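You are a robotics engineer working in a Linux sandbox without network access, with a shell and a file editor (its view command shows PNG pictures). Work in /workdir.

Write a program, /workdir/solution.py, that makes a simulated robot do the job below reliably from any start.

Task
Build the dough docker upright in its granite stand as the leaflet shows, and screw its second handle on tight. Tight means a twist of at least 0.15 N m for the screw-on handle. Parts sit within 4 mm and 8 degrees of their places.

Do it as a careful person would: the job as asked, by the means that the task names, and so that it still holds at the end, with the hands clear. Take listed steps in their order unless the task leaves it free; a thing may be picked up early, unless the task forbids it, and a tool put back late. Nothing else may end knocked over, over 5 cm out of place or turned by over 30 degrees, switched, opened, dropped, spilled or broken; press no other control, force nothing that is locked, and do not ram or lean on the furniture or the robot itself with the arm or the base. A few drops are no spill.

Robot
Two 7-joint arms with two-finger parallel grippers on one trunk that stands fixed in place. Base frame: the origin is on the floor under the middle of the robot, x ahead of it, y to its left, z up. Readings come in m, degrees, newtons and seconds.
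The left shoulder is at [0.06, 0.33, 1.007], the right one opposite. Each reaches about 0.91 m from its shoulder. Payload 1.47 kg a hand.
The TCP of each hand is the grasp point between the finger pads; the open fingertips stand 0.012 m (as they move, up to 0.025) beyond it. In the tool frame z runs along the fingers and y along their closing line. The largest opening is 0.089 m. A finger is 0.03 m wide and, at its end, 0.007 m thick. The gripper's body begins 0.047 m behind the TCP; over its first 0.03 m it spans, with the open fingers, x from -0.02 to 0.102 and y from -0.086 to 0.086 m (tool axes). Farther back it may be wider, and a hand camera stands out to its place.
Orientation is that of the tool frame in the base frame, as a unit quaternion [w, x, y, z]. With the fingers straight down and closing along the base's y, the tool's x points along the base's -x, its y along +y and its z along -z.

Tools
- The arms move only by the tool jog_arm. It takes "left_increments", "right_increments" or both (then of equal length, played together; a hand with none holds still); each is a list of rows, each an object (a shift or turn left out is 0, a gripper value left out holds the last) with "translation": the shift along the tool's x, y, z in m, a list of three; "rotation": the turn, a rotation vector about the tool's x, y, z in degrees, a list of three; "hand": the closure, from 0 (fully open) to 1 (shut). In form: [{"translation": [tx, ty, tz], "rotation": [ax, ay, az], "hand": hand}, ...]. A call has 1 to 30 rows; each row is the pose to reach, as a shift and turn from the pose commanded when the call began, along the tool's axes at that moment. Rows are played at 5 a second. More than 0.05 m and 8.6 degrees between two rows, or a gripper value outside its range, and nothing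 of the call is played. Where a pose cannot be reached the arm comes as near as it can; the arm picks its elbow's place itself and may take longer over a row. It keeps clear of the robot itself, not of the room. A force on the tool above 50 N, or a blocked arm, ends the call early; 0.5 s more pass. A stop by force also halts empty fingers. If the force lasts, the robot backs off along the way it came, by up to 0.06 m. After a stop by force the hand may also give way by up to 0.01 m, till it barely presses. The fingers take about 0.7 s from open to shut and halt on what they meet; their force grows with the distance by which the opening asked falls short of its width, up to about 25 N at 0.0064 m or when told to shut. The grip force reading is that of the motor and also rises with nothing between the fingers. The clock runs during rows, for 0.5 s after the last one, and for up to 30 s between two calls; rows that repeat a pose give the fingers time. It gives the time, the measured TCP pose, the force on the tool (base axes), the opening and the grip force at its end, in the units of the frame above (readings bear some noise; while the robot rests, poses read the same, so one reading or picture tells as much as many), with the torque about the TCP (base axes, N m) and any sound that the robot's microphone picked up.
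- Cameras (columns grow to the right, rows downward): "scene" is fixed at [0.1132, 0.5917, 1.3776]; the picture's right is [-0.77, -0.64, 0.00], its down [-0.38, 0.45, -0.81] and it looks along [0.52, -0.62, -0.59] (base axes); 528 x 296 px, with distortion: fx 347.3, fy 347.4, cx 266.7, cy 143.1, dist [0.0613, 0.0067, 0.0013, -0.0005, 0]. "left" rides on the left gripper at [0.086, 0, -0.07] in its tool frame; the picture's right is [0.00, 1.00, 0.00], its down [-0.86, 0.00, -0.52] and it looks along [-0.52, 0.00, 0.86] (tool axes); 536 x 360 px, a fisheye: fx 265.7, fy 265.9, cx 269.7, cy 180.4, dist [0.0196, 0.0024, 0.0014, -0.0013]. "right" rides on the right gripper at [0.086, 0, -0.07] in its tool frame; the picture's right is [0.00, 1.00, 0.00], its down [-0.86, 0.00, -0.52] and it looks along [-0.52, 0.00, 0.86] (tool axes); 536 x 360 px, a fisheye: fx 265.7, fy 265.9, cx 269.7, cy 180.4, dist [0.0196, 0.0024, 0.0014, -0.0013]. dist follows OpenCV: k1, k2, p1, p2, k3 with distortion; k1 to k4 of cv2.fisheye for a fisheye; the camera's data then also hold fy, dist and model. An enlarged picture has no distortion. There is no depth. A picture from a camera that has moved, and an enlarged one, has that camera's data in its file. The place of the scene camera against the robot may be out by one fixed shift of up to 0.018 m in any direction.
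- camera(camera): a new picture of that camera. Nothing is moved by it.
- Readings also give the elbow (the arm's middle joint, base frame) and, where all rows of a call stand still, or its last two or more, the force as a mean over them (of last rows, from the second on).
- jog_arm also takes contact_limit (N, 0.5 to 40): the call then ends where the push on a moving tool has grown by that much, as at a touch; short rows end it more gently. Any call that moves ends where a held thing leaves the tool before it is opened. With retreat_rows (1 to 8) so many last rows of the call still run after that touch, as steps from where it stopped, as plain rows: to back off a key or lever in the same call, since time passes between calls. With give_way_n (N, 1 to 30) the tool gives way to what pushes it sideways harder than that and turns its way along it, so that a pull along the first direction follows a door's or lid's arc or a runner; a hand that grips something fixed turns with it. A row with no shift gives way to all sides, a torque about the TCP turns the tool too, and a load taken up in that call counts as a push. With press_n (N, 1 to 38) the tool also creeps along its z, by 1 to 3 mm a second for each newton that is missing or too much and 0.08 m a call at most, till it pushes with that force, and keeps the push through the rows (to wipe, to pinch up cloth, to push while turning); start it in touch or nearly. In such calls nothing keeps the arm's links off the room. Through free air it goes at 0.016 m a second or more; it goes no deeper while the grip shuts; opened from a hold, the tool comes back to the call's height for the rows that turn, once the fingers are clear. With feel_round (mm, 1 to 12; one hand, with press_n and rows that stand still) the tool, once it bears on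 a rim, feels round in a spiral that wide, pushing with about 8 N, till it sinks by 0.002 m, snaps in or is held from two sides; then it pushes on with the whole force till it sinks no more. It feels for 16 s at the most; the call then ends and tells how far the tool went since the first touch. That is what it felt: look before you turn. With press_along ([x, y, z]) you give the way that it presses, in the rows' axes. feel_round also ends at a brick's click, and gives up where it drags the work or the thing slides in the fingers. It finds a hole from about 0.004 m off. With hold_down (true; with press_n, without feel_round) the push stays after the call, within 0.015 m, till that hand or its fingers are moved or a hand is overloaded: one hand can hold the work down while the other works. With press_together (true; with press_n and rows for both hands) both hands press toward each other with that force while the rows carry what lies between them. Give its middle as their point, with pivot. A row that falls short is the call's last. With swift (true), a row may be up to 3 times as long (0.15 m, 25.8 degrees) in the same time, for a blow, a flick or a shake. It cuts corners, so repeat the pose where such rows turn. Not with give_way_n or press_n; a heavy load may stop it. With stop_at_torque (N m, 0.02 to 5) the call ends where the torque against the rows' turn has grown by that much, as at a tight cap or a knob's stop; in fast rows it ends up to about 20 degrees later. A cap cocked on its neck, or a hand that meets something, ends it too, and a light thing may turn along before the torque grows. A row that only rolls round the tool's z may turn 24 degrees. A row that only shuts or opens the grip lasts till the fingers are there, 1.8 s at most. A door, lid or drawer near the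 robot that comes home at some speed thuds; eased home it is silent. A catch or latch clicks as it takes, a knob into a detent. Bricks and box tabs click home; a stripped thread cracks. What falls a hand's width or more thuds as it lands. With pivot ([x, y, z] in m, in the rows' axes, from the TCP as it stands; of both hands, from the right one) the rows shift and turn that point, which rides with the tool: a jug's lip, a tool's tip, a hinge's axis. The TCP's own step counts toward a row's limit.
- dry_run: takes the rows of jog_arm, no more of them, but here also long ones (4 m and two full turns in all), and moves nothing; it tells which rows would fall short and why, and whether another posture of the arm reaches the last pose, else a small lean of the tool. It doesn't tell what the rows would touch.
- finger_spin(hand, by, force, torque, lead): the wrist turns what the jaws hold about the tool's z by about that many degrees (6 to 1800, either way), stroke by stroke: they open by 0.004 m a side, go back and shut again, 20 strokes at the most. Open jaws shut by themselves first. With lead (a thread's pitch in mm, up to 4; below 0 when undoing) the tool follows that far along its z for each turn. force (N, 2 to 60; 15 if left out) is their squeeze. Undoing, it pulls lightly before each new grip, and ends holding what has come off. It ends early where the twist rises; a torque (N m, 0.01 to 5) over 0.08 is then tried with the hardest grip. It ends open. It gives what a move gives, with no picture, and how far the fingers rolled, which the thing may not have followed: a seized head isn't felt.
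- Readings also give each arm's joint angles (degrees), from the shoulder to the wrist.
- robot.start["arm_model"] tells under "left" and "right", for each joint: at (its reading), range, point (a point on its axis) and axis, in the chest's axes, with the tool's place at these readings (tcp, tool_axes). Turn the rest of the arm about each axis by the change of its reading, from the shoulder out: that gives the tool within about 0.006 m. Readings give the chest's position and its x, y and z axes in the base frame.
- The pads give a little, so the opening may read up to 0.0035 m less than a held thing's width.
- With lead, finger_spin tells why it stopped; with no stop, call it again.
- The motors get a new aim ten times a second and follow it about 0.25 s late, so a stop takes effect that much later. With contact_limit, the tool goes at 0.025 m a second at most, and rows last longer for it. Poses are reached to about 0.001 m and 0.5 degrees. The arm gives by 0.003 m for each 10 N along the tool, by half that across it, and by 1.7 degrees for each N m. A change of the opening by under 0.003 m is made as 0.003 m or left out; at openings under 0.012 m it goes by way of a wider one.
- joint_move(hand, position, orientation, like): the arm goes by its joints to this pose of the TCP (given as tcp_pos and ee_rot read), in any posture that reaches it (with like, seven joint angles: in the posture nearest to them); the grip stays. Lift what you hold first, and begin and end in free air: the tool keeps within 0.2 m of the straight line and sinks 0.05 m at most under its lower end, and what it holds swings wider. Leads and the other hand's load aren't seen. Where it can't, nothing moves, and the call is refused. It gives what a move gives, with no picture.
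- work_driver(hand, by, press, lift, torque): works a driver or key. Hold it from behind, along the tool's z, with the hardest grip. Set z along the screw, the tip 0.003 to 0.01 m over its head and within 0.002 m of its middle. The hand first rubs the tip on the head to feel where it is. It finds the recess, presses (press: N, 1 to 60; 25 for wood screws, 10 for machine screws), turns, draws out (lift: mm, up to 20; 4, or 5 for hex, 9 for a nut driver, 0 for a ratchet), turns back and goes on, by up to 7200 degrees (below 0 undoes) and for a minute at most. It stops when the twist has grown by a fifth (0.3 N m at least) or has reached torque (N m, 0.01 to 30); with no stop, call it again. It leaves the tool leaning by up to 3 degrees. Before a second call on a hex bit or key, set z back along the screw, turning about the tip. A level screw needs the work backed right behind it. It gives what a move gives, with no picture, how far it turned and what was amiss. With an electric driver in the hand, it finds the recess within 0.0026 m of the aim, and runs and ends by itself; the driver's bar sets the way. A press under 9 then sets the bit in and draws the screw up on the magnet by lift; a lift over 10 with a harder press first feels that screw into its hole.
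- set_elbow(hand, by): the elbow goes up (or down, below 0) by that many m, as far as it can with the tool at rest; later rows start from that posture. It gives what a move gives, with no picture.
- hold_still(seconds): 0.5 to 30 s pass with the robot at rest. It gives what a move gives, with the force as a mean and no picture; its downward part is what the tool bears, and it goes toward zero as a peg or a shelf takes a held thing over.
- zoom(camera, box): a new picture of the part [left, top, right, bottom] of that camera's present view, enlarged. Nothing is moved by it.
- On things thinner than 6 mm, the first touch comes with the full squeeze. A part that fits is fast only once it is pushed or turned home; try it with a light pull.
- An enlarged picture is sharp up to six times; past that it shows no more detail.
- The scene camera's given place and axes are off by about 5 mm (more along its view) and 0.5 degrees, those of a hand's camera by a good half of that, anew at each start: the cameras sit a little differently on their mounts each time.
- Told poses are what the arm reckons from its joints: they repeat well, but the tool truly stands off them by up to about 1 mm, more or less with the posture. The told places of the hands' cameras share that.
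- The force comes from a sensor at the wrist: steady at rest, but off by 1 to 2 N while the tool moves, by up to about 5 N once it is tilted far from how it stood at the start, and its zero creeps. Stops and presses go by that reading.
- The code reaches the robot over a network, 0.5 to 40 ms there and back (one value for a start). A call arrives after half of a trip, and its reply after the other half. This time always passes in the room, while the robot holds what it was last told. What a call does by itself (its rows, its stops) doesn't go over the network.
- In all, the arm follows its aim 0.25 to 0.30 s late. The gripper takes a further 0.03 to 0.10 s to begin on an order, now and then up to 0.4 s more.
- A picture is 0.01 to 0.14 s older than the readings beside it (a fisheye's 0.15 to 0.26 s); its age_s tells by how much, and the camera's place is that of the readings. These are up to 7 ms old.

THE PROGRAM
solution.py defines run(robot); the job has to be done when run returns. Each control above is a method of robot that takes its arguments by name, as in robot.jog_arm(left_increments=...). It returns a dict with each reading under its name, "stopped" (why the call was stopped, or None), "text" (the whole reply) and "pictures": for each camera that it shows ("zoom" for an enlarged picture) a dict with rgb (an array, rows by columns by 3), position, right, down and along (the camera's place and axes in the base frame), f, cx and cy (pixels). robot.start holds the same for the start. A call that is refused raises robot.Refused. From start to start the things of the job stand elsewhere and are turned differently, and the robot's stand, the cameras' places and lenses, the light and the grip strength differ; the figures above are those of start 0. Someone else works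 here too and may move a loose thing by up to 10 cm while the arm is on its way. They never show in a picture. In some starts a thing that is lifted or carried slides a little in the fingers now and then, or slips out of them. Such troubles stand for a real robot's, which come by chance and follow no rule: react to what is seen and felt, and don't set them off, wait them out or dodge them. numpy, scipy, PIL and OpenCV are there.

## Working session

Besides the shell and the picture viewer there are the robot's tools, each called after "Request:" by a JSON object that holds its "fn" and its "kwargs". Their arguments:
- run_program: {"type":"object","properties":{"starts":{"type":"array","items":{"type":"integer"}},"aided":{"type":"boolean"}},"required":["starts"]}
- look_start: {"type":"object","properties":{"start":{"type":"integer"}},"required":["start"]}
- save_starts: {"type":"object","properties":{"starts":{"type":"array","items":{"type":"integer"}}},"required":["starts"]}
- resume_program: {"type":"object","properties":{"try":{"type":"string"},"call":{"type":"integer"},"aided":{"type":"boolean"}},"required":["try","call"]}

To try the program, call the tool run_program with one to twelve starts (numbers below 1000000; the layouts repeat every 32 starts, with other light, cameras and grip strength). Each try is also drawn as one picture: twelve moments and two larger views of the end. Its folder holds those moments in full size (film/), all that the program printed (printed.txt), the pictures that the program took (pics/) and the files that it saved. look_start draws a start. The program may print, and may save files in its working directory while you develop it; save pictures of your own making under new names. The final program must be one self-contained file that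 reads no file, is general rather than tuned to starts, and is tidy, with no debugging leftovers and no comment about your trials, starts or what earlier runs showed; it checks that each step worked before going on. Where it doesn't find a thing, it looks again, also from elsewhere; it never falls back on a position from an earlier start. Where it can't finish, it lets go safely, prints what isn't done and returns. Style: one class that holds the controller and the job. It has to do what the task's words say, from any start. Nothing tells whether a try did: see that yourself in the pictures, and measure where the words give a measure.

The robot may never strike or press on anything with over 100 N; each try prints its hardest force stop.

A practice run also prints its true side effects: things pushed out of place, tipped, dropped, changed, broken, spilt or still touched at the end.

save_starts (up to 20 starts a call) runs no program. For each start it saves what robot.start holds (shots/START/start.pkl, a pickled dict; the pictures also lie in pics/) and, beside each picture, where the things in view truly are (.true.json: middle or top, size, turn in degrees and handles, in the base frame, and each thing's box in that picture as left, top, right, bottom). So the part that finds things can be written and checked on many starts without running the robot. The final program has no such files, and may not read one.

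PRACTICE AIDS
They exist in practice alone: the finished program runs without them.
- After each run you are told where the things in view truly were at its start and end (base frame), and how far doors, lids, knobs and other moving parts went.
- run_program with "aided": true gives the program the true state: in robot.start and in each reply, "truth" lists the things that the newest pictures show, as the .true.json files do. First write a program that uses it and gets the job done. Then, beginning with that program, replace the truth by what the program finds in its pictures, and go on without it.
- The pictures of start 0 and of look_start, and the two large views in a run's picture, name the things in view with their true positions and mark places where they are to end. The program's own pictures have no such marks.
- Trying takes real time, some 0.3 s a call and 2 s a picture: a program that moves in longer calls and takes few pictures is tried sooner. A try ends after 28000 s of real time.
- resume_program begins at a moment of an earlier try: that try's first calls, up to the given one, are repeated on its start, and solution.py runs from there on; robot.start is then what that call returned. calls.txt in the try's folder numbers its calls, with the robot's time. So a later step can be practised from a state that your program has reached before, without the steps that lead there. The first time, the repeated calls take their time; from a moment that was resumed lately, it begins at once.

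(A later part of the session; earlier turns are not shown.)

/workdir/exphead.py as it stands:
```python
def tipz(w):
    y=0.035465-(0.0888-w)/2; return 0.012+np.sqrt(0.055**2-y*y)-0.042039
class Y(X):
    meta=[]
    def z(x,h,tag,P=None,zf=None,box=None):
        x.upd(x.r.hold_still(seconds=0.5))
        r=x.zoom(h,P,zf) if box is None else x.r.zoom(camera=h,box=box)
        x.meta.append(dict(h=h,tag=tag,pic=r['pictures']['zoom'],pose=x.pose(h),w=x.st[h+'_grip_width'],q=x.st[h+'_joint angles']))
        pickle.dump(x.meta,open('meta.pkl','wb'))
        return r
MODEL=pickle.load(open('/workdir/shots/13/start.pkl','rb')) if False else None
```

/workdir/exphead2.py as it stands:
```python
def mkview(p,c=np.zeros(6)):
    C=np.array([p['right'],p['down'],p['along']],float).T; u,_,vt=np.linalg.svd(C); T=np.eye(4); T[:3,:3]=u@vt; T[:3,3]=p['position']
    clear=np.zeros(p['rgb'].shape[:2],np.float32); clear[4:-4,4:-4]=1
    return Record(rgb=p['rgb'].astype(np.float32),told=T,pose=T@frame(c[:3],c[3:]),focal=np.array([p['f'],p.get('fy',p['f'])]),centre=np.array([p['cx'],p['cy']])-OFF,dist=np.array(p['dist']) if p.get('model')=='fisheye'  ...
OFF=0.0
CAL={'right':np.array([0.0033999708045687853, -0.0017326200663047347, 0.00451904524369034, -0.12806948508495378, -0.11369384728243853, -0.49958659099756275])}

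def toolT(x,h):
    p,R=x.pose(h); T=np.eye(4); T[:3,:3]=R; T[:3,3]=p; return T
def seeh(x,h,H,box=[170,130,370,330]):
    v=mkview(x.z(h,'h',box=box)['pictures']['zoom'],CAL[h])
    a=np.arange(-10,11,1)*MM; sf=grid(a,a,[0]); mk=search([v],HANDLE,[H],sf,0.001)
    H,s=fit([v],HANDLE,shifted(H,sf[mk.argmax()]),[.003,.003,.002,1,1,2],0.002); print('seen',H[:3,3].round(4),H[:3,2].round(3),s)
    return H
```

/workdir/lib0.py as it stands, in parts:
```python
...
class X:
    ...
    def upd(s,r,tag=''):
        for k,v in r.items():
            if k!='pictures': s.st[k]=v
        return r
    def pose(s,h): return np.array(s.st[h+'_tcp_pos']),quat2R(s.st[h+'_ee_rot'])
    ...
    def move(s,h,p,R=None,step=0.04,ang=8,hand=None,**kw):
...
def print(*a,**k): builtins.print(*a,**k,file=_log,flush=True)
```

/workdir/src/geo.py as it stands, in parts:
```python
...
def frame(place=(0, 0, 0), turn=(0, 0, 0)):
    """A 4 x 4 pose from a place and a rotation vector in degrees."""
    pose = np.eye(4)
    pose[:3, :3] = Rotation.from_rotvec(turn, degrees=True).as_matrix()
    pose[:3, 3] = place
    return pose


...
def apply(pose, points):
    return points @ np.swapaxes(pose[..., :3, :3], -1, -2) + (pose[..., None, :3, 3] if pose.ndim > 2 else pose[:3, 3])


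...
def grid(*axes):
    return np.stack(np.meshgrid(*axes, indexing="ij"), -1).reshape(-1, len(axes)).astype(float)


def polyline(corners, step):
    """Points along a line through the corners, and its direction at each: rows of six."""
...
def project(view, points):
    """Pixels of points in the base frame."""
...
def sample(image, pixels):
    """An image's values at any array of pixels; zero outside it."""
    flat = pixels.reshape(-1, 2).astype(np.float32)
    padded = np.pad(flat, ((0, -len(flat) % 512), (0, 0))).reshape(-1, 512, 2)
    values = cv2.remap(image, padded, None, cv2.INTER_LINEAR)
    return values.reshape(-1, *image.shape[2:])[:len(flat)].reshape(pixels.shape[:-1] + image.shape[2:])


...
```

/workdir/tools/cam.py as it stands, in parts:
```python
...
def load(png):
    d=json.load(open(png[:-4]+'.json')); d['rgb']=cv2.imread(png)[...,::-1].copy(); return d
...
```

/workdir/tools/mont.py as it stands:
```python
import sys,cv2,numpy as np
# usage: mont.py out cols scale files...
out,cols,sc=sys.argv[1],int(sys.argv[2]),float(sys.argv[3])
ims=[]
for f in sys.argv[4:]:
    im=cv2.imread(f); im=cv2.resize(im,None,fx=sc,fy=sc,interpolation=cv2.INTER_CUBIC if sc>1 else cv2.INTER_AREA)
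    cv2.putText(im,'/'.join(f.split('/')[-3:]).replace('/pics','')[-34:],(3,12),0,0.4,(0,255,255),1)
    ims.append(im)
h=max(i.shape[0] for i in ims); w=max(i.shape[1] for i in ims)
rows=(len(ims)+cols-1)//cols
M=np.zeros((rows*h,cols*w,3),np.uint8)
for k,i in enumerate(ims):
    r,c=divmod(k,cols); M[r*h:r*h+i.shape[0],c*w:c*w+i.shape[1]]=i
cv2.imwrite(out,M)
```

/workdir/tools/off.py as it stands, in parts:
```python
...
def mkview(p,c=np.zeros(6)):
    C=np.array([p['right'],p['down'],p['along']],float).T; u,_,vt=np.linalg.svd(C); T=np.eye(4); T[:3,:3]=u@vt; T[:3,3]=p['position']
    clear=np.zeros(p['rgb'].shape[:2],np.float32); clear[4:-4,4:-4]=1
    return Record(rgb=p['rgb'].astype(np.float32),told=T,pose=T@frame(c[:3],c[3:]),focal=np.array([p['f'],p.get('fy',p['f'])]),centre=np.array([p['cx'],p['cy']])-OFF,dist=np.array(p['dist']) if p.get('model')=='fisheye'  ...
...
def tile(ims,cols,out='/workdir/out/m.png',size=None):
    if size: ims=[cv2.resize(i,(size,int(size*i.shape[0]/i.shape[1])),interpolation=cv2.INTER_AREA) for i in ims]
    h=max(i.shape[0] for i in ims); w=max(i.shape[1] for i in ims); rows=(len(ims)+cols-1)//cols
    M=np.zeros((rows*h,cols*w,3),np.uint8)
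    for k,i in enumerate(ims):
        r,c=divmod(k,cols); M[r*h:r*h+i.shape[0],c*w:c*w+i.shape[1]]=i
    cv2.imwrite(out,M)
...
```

View /workdir/out/m.png

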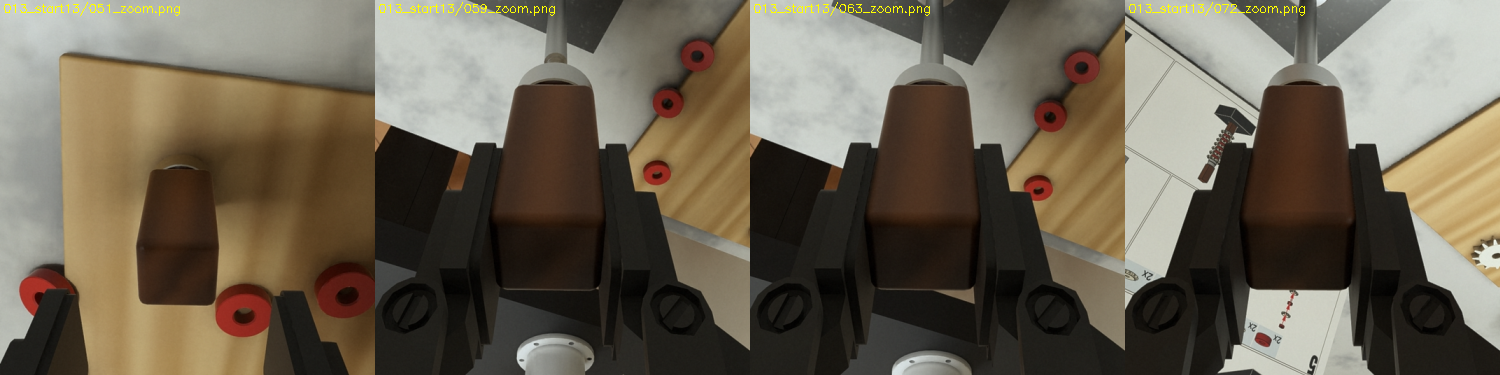

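```bash
cd /workdir && cat > exp4.py <<'EOF'
def run(robot):
    x=Y(robot); z=x.z; h='right'
    def J(rows,**k):
        return x.upd(robot.jog_arm(right_increments=rows,**k))
    total=160
    for k in range(20):
        J([{'hand':0.5}]*2)
        p,R=x.pose(h); back=90 if k==0 else 180
        J([{'rotation':[0,0,-20*(i+1)*back/180]} for i in range(9)])
        x.move(h,[0.6394,-0.038,p[2]],None)
        J([{'hand':1}]*2); y0=x.pose(h)[1]
        if k==0: continue
        r=J([{'rotation':[0,0,6*(i+1)],'translation':[0,0,0.00125*(i+1)/60]} for i in range(30)],stop_at_torque=0.12)
        a=Rot.from_matrix(y0.T@x.pose(h)[1]).as_rotvec(degrees=True)[2]%360; total+=a
        print('turn',round(total),r['right_tcp_pos'],r['right_wrist_force'],r['right_torque'],r['right_joint angles'],r['right_grip_width'],r['stopped'],r['time'])
        if r['stopped']: break
    for k in range(12):
        r=J([{'rotation':[0,0,2]}]*3)
        t=[t for t in robot.camera(camera='scene')['truth'] if t['name'] in('granite stand','docker axle')]
        print('more',r['right_wrist_force'],r['right_torque'],r['right_grip_width'],[(a['yaw'],a['centre']) for a in t])
        if abs(r['right_torque'][2])>0.7: break
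    z(h,'on',box=[170,130,370,330])
    J([{'hand':0.5}]*2); p,R=x.pose(h); x.move(h,p+[0,0,0.05],R);  z(h,'on',box=[170,130,370,330])
EOF
cat src/geo.py lib0.py exphead.py exphead2.py exp4.py > solution.py
```

```text
(no output)
```

Request:
{"fn": "resume_program", "kwargs": {"try": "runs/013_start13", "call": 57, "aided": true}}

```text
start 13: the program ran to its end; ended at 240 s after 94 calls; force stops 0; side effects: none; picture: runs/014_start13/film.png
truly, at the start (base frame, m): granite stand middle [0.641, -0.038, 0.761], turned 93.0 degrees; docker axle middle [0.799, -0.307, 0.845], turned 119.0 degrees; spiked wheel middle [0.424, 0.19, 0.751], turned -90.0 degrees; red spacer middle [0.643, -0.35, 0.752], turned 75.0 degrees; spiked wheel middle [0.428, 0.333, 0.752], turned 1.0 degrees; red spacer middle [0.422, -0.179, 0.744], turned 127.0 degrees; spiked wheel middle [0.439, 0.416, 0.752], turned 1.0 degrees; red spacer middle [0.558, -0.204, 0.751], turned -168.0 degrees; spiked wheel middle [0.544, 0.2, 0.752], turned -52.0 degrees; red spacer middle [0.615, -0.198, 0.75], turned 66.0 degrees; spiked wheel middle [0.561, 0.358, 0.752], turned 179.0 degrees; red spacer middle [0.476, -0.246, 0.752], turned 18.0 degrees; spiked wheel middle [0.622, 0.443, 0.752], turned 83.0 degrees; red spacer middle [0.622, -0.301, 0.752], turned 177.0 degrees; spiked wheel middle [0.715, 0.372, 0.752], turned 34.0 degrees; steel collar middle [0.453, -0.418, 0.752], turned -98.0 degrees
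truly, at the end (base frame, m): granite stand middle [0.641, -0.039, 0.761], turned 91.0 degrees; docker axle middle [0.641, -0.039, 0.853], turned 178.0 degrees; spiked wheel middle [0.424, 0.19, 0.751], turned -90.0 degrees; red spacer middle [0.643, -0.35, 0.752], turned 75.0 degrees; spiked wheel middle [0.428, 0.333, 0.752], turned 1.0 degrees; red spacer middle [0.422, -0.179, 0.744], turned 127.0 degrees; spiked wheel middle [0.439, 0.416, 0.752], turned 1.0 degrees; red spacer middle [0.558, -0.204, 0.751], turned -168.0 degrees; spiked wheel middle [0.544, 0.2, 0.752], turned -52.0 degrees; red spacer middle [0.615, -0.198, 0.75], turned 66.0 degrees; spiked wheel middle [0.561, 0.358, 0.752], turned 179.0 degrees; red spacer middle [0.476, -0.246, 0.752], turned 18.0 degrees; spiked wheel middle [0.622, 0.443, 0.752], turned 83.0 degrees; red spacer middle [0.622, -0.301, 0.752], turned 177.0 degrees; spiked wheel middle [0.715, 0.372, 0.752], turned 34.0 degrees; steel collar middle [0.453, -0.418, 0.752], turned -98.0 degrees
```

```bash
cd /workdir && cat runs/014_start13/log.txt | cut -c1-300 | grep -E '^(STOP|turn|more)' ; python3 tools/mont.py out/m.png 4 0.7 $(ls runs/014_start13/pics/*zoom*.png | tail -3); tail -30 runs/014_start13/calls.txt | tr '\n' ';'
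```

```text
turn 340 [0.6399, -0.0385, 1.0248] [0.9, 0.3, 0.0] [0.14, -0.22, 0.01] [30.2, 40.3, -7.2, 50.4, 4.8, 89.3, 67.9] 0.026 None 92.3
turn 520 [0.6396, -0.0386, 1.0249] [0.4, 0.0, -0.1] [0.08, -0.11, 0.0] [29.9, 39.9, -6.5, 51.1, 4.4, 88.9, 68.0] 0.026 None 105.5
turn 700 [0.6396, -0.0385, 1.0244] [0.7, 0.0, -0.1] [0.09, -0.11, 0.01] [29.7, 39.8, -6.1, 51.3, 4.1, 88.7, 68.3] 0.026 None 117.7
turn 880 [0.6389, -0.0374, 1.0249] [0.4, -0.1, 0.5] [0.04, -0.09, 0.02] [29.8, 39.7, -5.8, 51.4, 3.7, 88.7, 68.6] 0.026 None 130.1
turn 1061 [0.6402, -0.0369, 1.0245] [0.5, 0.0, -0.2] [0.1, -0.18, 0.02] [29.6, 40.7, -5.5, 49.6, 3.5, 89.7, 68.5] 0.026 None 142.1
turn 1241 [0.6397, -0.0376, 1.0242] [0.3, -0.1, -0.1] [0.06, -0.11, 0.0] [29.5, 40.0, -5.3, 50.9, 3.5, 88.9, 68.4] 0.026 None 154.4
turn 1421 [0.64, -0.0374, 1.0235] [0.3, -0.1, -0.2] [0.09, -0.22, 0.01] [29.4, 40.3, -5.2, 50.5, 3.4, 89.1, 68.5] 0.026 None 166.5
turn 1601 [0.6398, -0.0375, 1.023] [0.4, 0.3, -0.1] [0.04, -0.14, 0.02] [30.8, 40.0, -8.0, 51.2, 5.2, 88.7, 67.7] 0.026 None 178.6
turn 1780 [0.6394, -0.0382, 1.0233] [0.4, 0.1, -0.1] [0.04, -0.12, 0.0] [30.3, 39.6, -7.1, 51.9, 4.7, 88.4, 67.7] 0.026 None 190.6
turn 1961 [0.6394, -0.0382, 1.0227] [0.2, 0.8, -0.1] [0.17, -0.06, 0.03] [30.0, 39.8, -6.5, 51.5, 4.3, 88.6, 68.2] 0.026 None 202.8
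turn 2141 [0.6404, -0.0378, 1.0228] [0.6, 0.2, 0.1] [0.09, -0.18, 0.06] [29.7, 40.4, -6.0, 50.4, 4.0, 89.2, 68.1] 0.026 None 214.8
turn 2146 [0.6387, -0.0375, 1.0227] [-0.2, 0.0, 0.1] [-0.01, -0.06, -0.02] [16.2, 41.0, 21.2, 51.3, -13.8, 89.4, -99.4] 0.026 stopped in row 3 (right hand): the torque grew by the amount asked; the commanded pose is now the measured one 221.2
more [-0.1, 0.0, 0.0] [-0.03, -0.08, 0.0] 0.026 [(92.0, [0.641, -0.038, 0.761]), (-177.0, [0.641, -0.039, 0.853])]
more [-0.1, 0.1, 0.1] [-0.01, -0.03, 0.02] 0.026 [(92.0, [0.641, -0.038, 0.761]), (-179.0, [0.641, -0.039, 0.853])]
more [0.5, 0.4, -0.1] [-0.01, 0.0, 0.18] 0.026 [(92.0, [0.641, -0.038, 0.761]), (179.0, [0.641, -0.038, 0.853])]
more [0.3, 0.4, 0.3] [-0.01, -0.05, 0.2] 0.026 [(92.0, [0.641, -0.038, 0.761]), (179.0, [0.641, -0.038, 0.853])]
more [1.1, 0.8, 0.1] [0.01, -0.11, 0.24] 0.026 [(92.0, [0.641, -0.038, 0.761]), (179.0, [0.641, -0.038, 0.853])]
more [0.7, 0.4, 0.2] [0.0, -0.02, 0.24] 0.026 [(92.0, [0.641, -0.038, 0.761]), (179.0, [0.641, -0.038, 0.853])]
more [0.7, 0.4, 0.3] [0.0, -0.03, 0.26] 0.026 [(92.0, [0.641, -0.038, 0.761]), (179.0, [0.641, -0.038, 0.853])]
more [0.6, 0.5, 0.0] [0.01, -0.03, 0.26] 0.026 [(92.0, [0.641, -0.038, 0.761]), (179.0, [0.641, -0.038, 0.853])]
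more [0.7, 0.5, 0.2] [0.0, -0.01, 0.26] 0.026 [(92.0, [0.641, -0.038, 0.761]), (179.0, [0.641, -0.038, 0.853])]
more [0.9, 1.5, 0.0] [0.06, -0.07, 0.44] 0.026 [(92.0, [0.641, -0.038, 0.761]), (179.0, [0.641, -0.038, 0.853])]
more [1.4, 0.8, 0.0] [0.0, -0.07, 0.66] 0.0264 [(92.0, [0.641, -0.038, 0.761]), (178.0, [0.641, -0.039, 0.853])]
more [1.2, 0.3, 0.0] [0.01, -0.07, 0.74] 0.0268 [(91.0, [0.641, -0.039, 0.761]), (177.0, [0.641, -0.039, 0.853])]
122 222.4 s jog_arm;123 222.4 s camera;124 223.6 s jog_arm;125 223.6 s camera;126 224.7 s jog_arm;127 224.7 s camera;128 225.9 s jog_arm;129 225.9 s camera;130 227.1 s jog_arm;131 227.1 s camera;132 228.3 s jog_arm;133 228.3 s camera;134 229.4 s jog_arm;135 229.5 s camera;136 230.6 s jog_arm;137 230.6 s camera;138 231.8 s jog_arm;139 231.8 s camera;140 233.0 s jog_arm;141 233.0 s camera;142 234.2 s jog_arm;143 234.2 s camera;144 235.3 s jog_arm;145 235.3 s camera;146 236.4 s hold_still;147 236.4 s zoom;148 237.6 s jog_arm;149 239.0 s jog_arm;150 240.0 s hold_still;151 240.0 s zoom;
```

View /workdir/out/m.png

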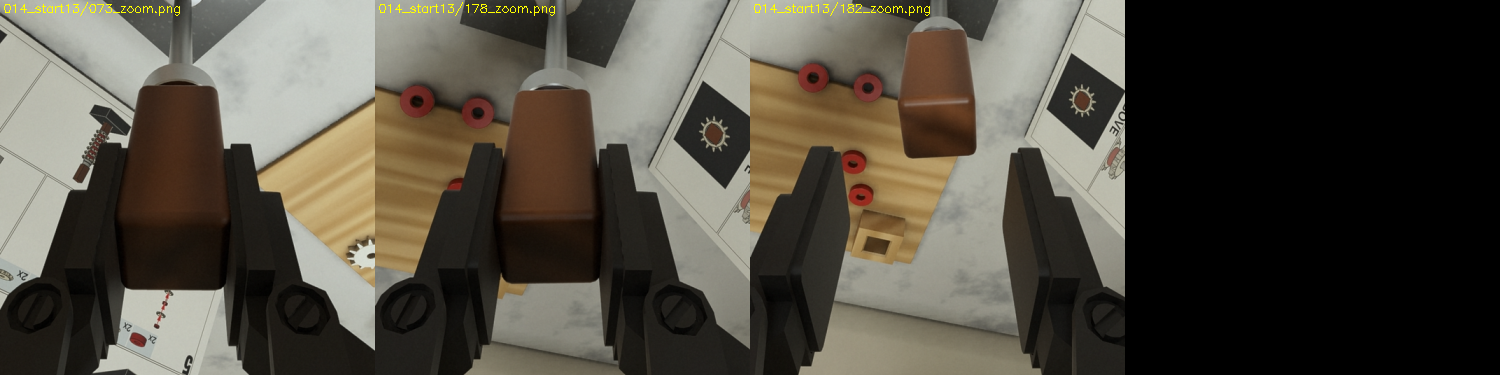

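```bash
cd /workdir
cat > /tmp/h.py <<'EOF'
import os; os.environ['OMP_NUM_THREADS']='1'
import sys; sys.path[:0]=['/workdir/tools']
from off import *
m=pickle.load(open('runs/007_start13/meta.pkl','rb')); cal=pickle.load(open('runs/007_start13/cal.pkl','rb'))
print(cal)
ims=[]
def tipz(w):
    y=0.035465-(0.0888-w)/2; return 0.012+np.sqrt(0.055**2-y*y)-0.042039
for e in [e for e in m if e['h']=='right' and e['tag'] in('fingers','fingerL','fingerR','close')][:6]:
    v=mkview(e['pic'],cal['right']); p,R=e['pose']; w=e['w']; t=tipz(w)
    im=np.clip(255*(v.rgb[...,::-1]/255.)**0.5,0,255).astype(np.uint8); sc=1.25; im=cv2.resize(im,None,fx=sc,fy=sc,interpolation=cv2.INTER_CUBIC)
    for s in(-1,1):
        pts=np.vstack([polyline([(0.015,s*w/2,t-0.037),(0.015,s*w/2,t),(-0.015,s*w/2,t),(-0.015,s*w/2,t-0.037)],0.002),polyline([(0.015,s*w/2,t),(0.015,s*(w/2+0.007),t),(0.015,s*(w/2+0.007),t-0.01)],0.002)])[:,:3]
        for u in project(v,p+pts@R.T): cv2.circle(im,tuple(int(round(16*((a+0.5)*sc-0.5))) for a in u),16,(0,255,0),-1,shift=4)
    ims.append(im); print(e['tag'],w)
tile(ims,3)
EOF
python3 /tmp/h.py
```

```text
{'right': array([ 0.00339997, -0.00173262,  0.00451905, -0.12806949, -0.11369385,
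       -0.49958659]), 'left': array([ 5.12782949e-03,  2.67410654e-03, -2.26627309e-04,  2.76596748e-01,
       -6.66697005e-01, -3.74759242e-01])}
fingers 0.0888
fingerL 0.0888
fingerR 0.0888
close 0.062
close 0.0449
close 0.0308
```

View /workdir/out/m.png

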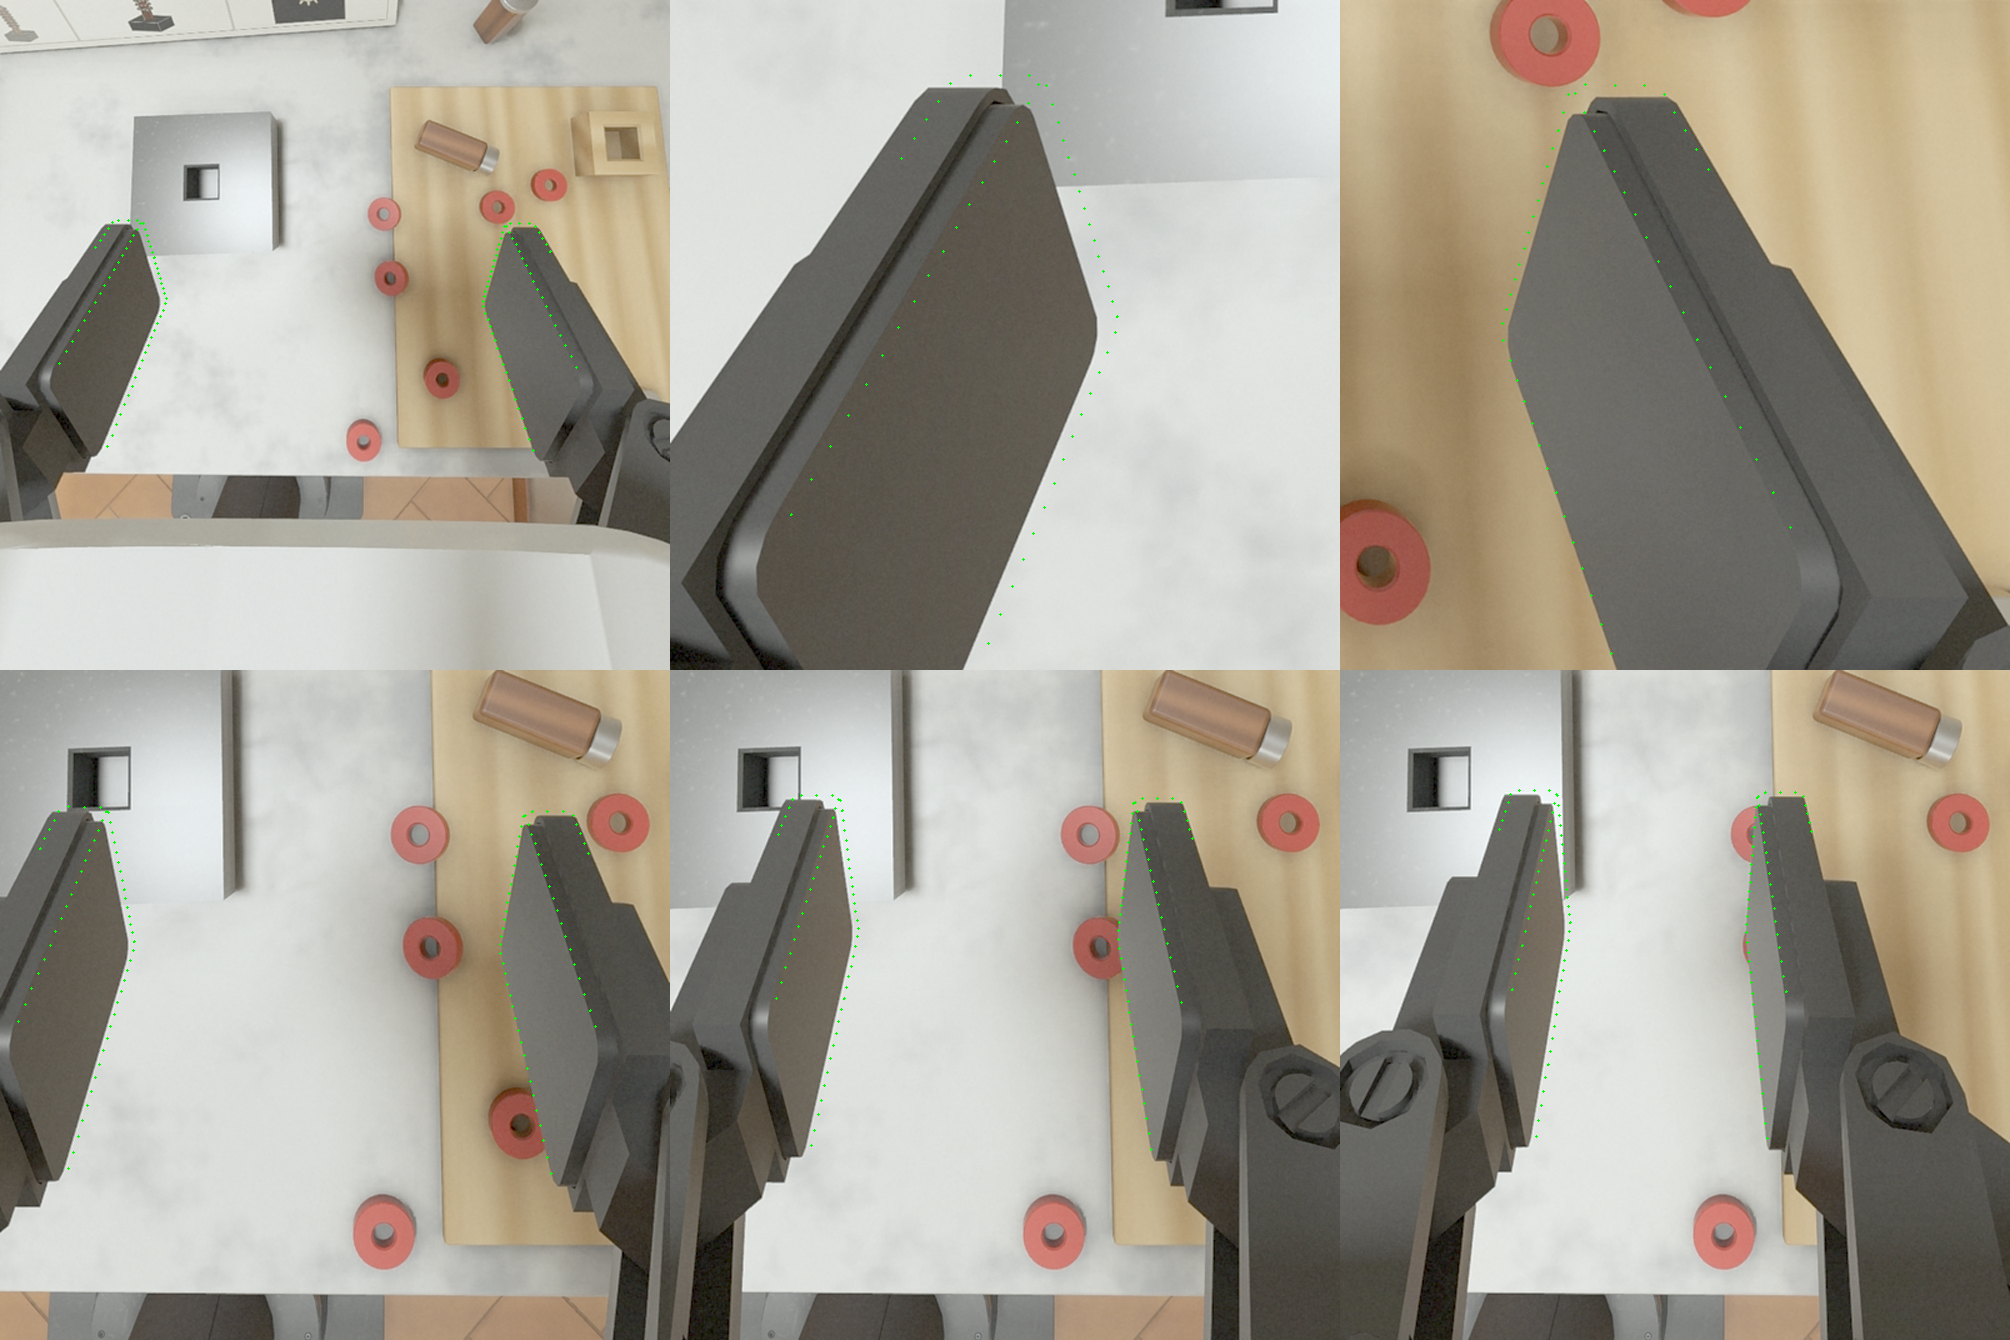

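```bash
cd /workdir && ls runs/006_start9/pics | grep png | tr '\n' ' '; python3 tools/mont.py out/m.png 4 0.9 $(ls runs/006_start9/pics/*.png | grep -v 000_ | grep -v zoom)
```

```text
000_left.png 000_right.png 000_scene.png 007_right.png 008_zoom.png 011_right.png 012_zoom.png 013_zoom.png 015_right.png 019_left.png 020_zoom.png 022_left.png 023_zoom.png 024_zoom.png 027_left.png 
```

View /workdir/out/m.png

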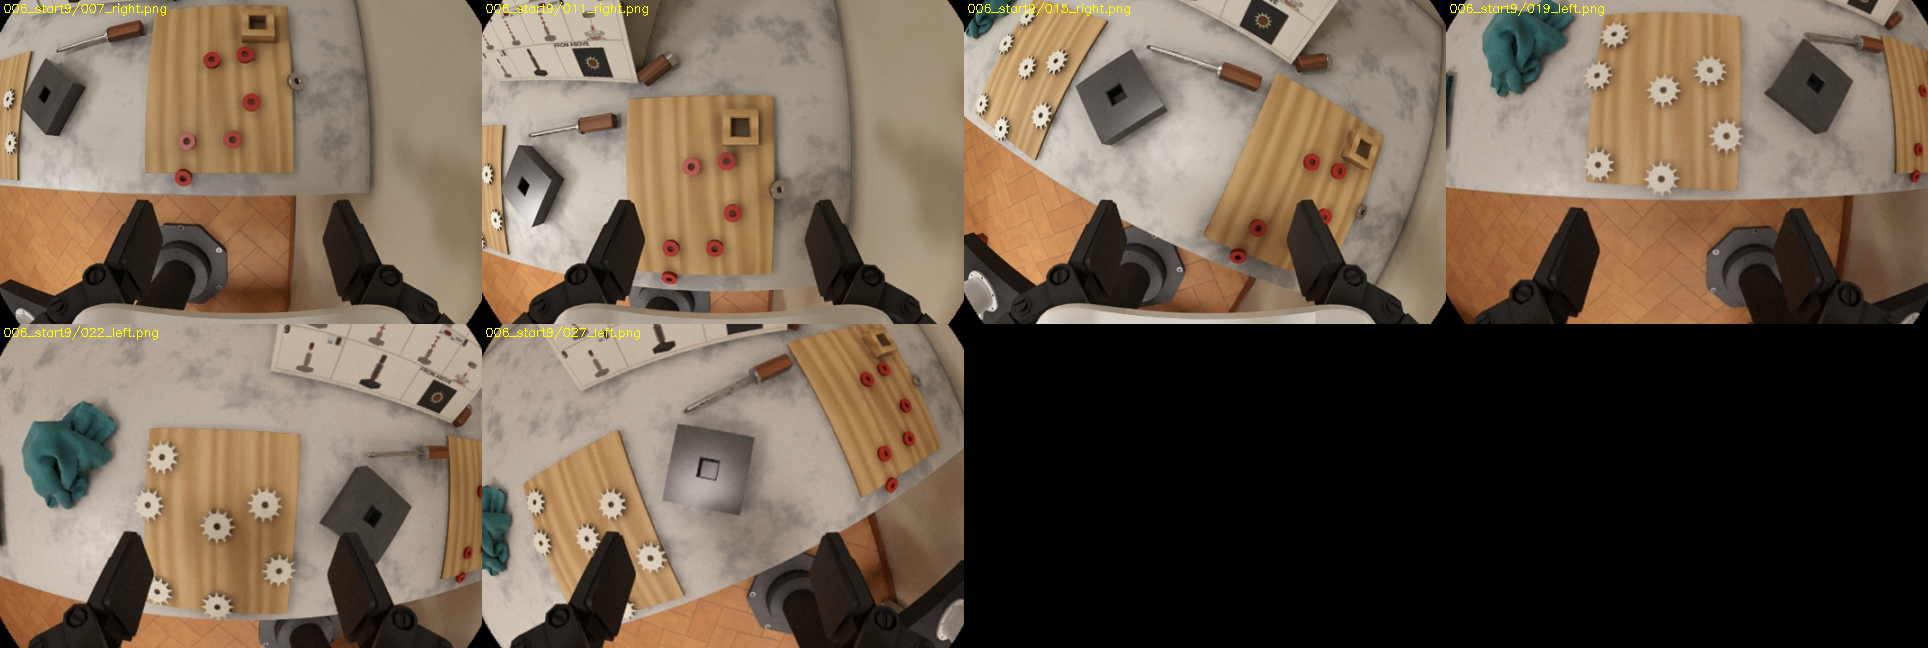

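```bash
cd /workdir && cat >> tools/off.py <<'EOF'
def load(png):
    j=json.load(open(png.replace('.png','.json'))); j['rgb']=cv2.imread(png)[...,::-1].copy(); return j
EOF
cat runs/006_start9/pics/011_right.json | head -c 700; echo; cat > /tmp/h.py <<'EOF'
import os; os.environ['OMP_NUM_THREADS']='1'
import sys; sys.path[:0]=['/workdir/tools']
from off import *
ims=[]
for f in ['runs/006_start9/pics/011_right.png','runs/006_start9/pics/022_left.png','runs/006_start6/pics/011_right.png','runs/006_start6/pics/022_left.png']:
    if not os.path.exists(f): print('no',f); continue
    v=mkview(load(f))
    xs=np.arange(1.1,0.6,-0.001); ys=np.arange(0.4,-0.5,-0.001); P=grid(xs,ys,[0.74]).reshape(len(xs),len(ys),3)
    im=sample(v.rgb,project(v,P))[...,::-1].astype(np.uint8).copy()
    for i in range(0,len(xs),100): cv2.line(im,(0,i),(20,i),(0,0,255)); cv2.putText(im,f'{xs[i]:.1f}',(0,i+12),0,0.4,(0,0,255))
    for i in range(0,len(ys),100): cv2.line(im,(i,480),(i,500),(0,0,255)); cv2.putText(im,f'{ys[i]:.1f}',(i,478),0,0.4,(0,0,255))
    ims.append(im); print(v.pose[:3,3])
tile(ims,2)
EOF
python3 /tmp/h.py; ls runs/006_start6/pics | grep png | tr '\n' ' '
```

```text
{"position": [0.737, -0.3094, 1.1452], "right": [-0.0024, -1.0, 0.0026], "down": [-1.0, 0.0024, -0.0001], "along": [0.0001, -0.0026, -1.0], "f": 265.7, "cx": 269.7, "cy": 180.4, "fy": 265.9, "dist": [0.0196, 0.0024, 0.0014, -0.0013], "model": "fisheye", "age_s": 0.245}
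[ 0.737  -0.3094  1.1452]
[0.737  0.3109 1.1433]
[ 0.7378 -0.3103  1.1443]
[0.7379 0.31   1.1439]
000_left.png 000_right.png 000_scene.png 007_right.png 009_zoom.png 011_right.png 012_zoom.png 013_zoom.png 015_right.png 019_left.png 020_zoom.png 022_left.png 023_zoom.png 024_zoom.png 027_left.png 
```

View /workdir/out/m.png

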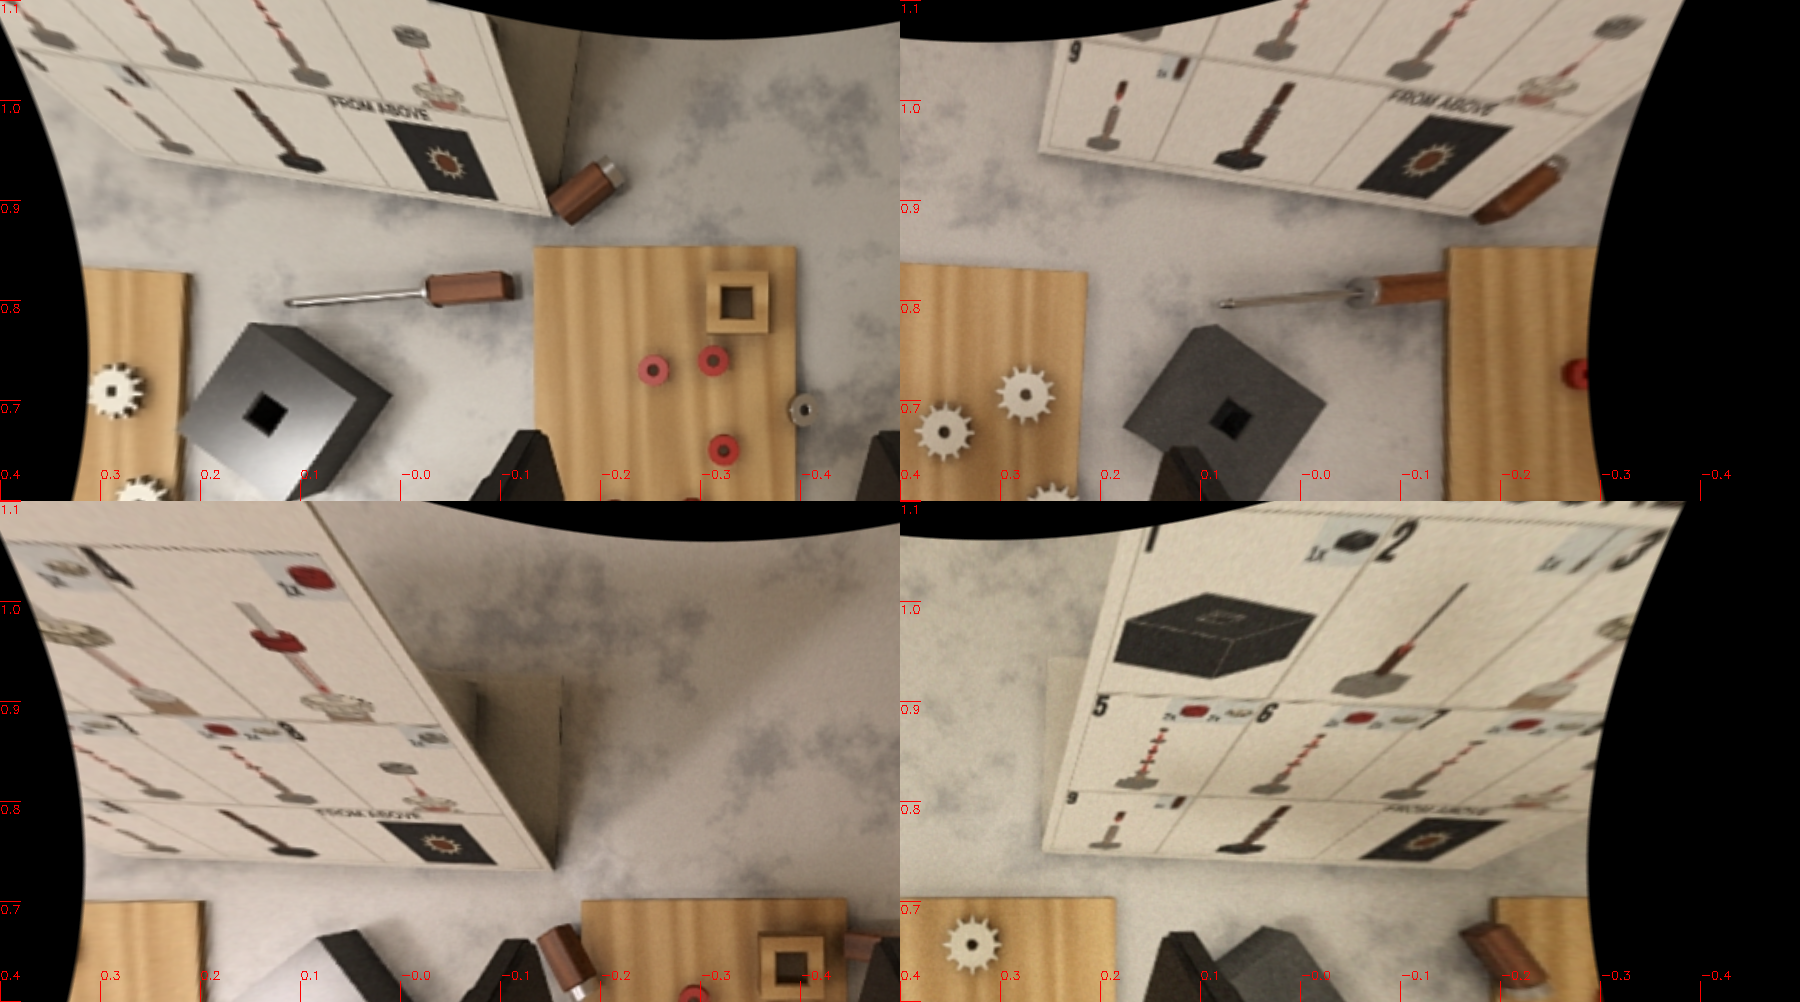

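```bash
cd /workdir && cat > /tmp/h.py <<'EOF'
import os; os.environ['OMP_NUM_THREADS']='1'
import sys; sys.path[:0]=['/workdir/tools']
from off import *
from scipy.optimize import minimize
ims=[]
for s,c0 in ((6,[0.741,0.052,-2.5]),(9,[0.917,0.055,-9])):
  vs=[mkview(load(f'runs/006_start{s}/pics/{n}.png')) for n in ('011_right','022_left')]
  def rect(v,x,us,hs):
    T=frame([x[0],c0[1],0.74],(0,0,x[1]))@frame(turn=(0,x[2],0))
    P=grid([0],us,hs).reshape(len(us),len(hs),3).transpose(1,0,2); return sample(v.rgb,project(v,apply(T,P)))
  def cost(x):
    a,b=[cv2.GaussianBlur(g,(0,0),1.5)-cv2.GaussianBlur(g,(0,0),8) for g in [rect(v,x,np.arange(0.19,-0.19,-0.002),np.arange(0.17 if s==6 else 0.1,0.01,-0.002)).mean(2) for v in vs]]
    return -(a*b).sum()/np.sqrt((a*a).sum()*(b*b).sum())
  best=min((minimize(lambda y:cost([c0[0]+y[0]*0.01,c0[2]+y[1],l+y[2]]),[0,0,0],method='Powell').x.tolist()+[l] for l in (20,30,35)),key=lambda y:cost([c0[0]+y[0]*0.01,c0[2]+y[1],y[3]+y[2]]))
  x=[c0[0]+best[0]*0.01,c0[2]+best[1],best[3]+best[2]]; print(x,cost(x))
  sc=load(f'runs/006_start{s}/pics/000_scene.png'); vs.append(mkview(sc))
  for v in vs:
    us=np.arange(0.25,-0.25,-0.0008); hs=np.arange(0.36,-0.03,-0.0008)
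    im=rect(v,x,us,hs)[...,::-1].astype(np.uint8).copy()
    for a in np.arange(-0.25,0.26,0.05):
      for h in np.arange(0,0.36,0.05): cv2.circle(im,(int((0.25-a)/0.0008),int((0.36-h)/0.0008)),2,(0,255,0) if abs(a)>1e-6 and h>0 else (0,0,255),-1)
    ims.append(im)
tile(ims,3)
EOF
python3 /tmp/h.py
```

```text
[0.7331067829179116, -1.8774149863615004, 29.13623631140176] -0.51638347
[0.9097853837892373, -9.448125910059208, 29.736016345258815] -0.92884076
```

View /workdir/out/m.png

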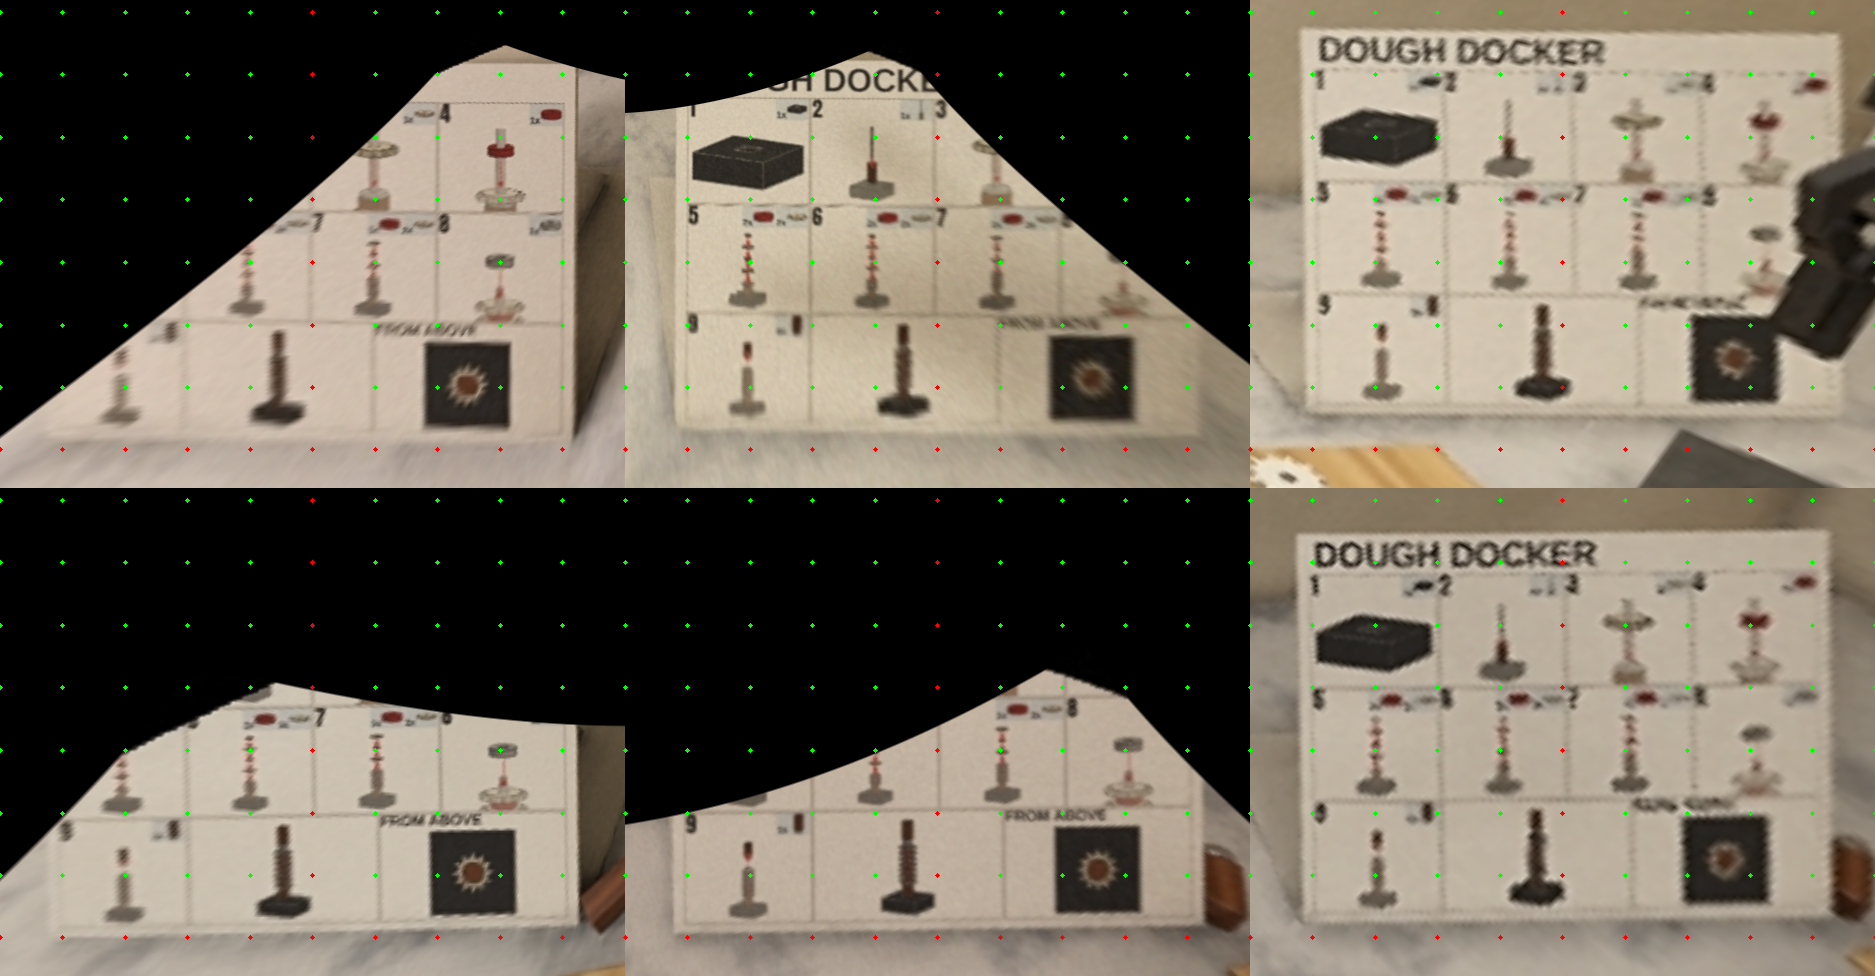

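```bash
cd /workdir
cat > exp4.py <<'EOF'
def run(robot):
    x=Y(robot); z=x.z; h='right'
    def J(rows,**k):
        return x.upd(robot.jog_arm(right_increments=rows,**k))
    for k in range(7):
        r=J([{}]*4,press_n=4); print('press',r['right_tcp_pos'],r['right_wrist_force'],r['text'].split('chest axes')[1][55:])
        if k: r=J([{'rotation':[0,0,5*(i+1)]} for i in range(3)],press_n=4); print('turn',15*k,r['right_tcp_pos'],r['right_wrist_force'],r['right_torque'],r['text'].split('chest axes')[1][55:])
        r=J([{'translation':[0,0,-0.001*(i+1)]} for i in range(6)]); r=x.upd(robot.hold_still(seconds=0.5)); print('pull',r['right_tcp_pos'],r['right_mean force'],r['stopped'])
        if r['right_mean force'][2]<-1.7: break
        r=J([{'translation':[0,0,0.001*(i+1)]} for i in range(8)],contact_limit=2)
    r=J([{'translation':[0,0,0.001*(i+1)]} for i in range(8)],contact_limit=3); print('down',r['right_tcp_pos'])
    J([{'hand':0.45}]*2); z(h,'on',box=[170,130,370,330]); robot.hold_still(seconds=5); z(h,'on',box=[170,130,370,330])
EOF
cat src/geo.py lib0.py exphead.py exphead2.py exp4.py > solution.py
```

```text
(no output)
```

Request:
{"fn": "resume_program", "kwargs": {"try": "runs/013_start13", "call": 49}}

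```text
start 13: the program ran to its end; ended at 123 s after 41 calls; force stops 0; side effects: docker spacer on the floor; picture: runs/015_start13/film.png
truly, at the start (base frame, m): granite stand middle [0.641, -0.038, 0.761], turned 93.0 degrees; docker axle middle [0.799, -0.307, 0.845], turned 119.0 degrees; spiked wheel middle [0.424, 0.19, 0.751], turned -90.0 degrees; red spacer middle [0.643, -0.35, 0.752], turned 75.0 degrees; spiked wheel middle [0.428, 0.333, 0.752], turned 1.0 degrees; red spacer middle [0.422, -0.179, 0.744], turned 127.0 degrees; spiked wheel middle [0.439, 0.416, 0.752], turned 1.0 degrees; red spacer middle [0.558, -0.204, 0.751], turned -168.0 degrees; spiked wheel middle [0.544, 0.2, 0.752], turned -52.0 degrees; red spacer middle [0.615, -0.198, 0.75], turned 66.0 degrees; spiked wheel middle [0.561, 0.358, 0.752], turned 179.0 degrees; red spacer middle [0.476, -0.246, 0.752], turned 18.0 degrees; spiked wheel middle [0.622, 0.443, 0.752], turned 83.0 degrees; red spacer middle [0.622, -0.301, 0.752], turned 177.0 degrees; spiked wheel middle [0.715, 0.372, 0.752], turned 34.0 degrees; steel collar middle [0.453, -0.418, 0.752], turned -98.0 degrees
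truly, at the end (base frame, m): granite stand middle [0.641, -0.038, 0.761], turned 93.0 degrees; docker axle middle [0.641, -0.038, 0.853], turned -178.0 degrees; spiked wheel middle [0.424, 0.19, 0.751], turned -90.0 degrees; red spacer middle [0.643, -0.35, 0.752], turned 75.0 degrees; spiked wheel middle [0.428, 0.333, 0.752], turned 1.0 degrees; red spacer middle [0.419, -0.171, 0.744], turned 119.0 degrees; spiked wheel middle [0.439, 0.416, 0.752], turned 1.0 degrees; red spacer middle [0.166, -0.239, 0.004], turned 126.0 degrees; spiked wheel middle [0.544, 0.2, 0.752], turned -52.0 degrees; red spacer middle [0.422, -0.053, 0.744], turned 145.0 degrees; spiked wheel middle [0.561, 0.358, 0.752], turned 179.0 degrees; red spacer middle [0.476, -0.246, 0.752], turned 18.0 degrees; spiked wheel middle [0.622, 0.443, 0.752], turned 83.0 degrees; red spacer middle [0.622, -0.301, 0.752], turned 177.0 degrees; spiked wheel middle [0.715, 0.372, 0.752], turned 34.0 degrees; steel collar middle [0.453, -0.418, 0.752], turned -98.0 degrees
```

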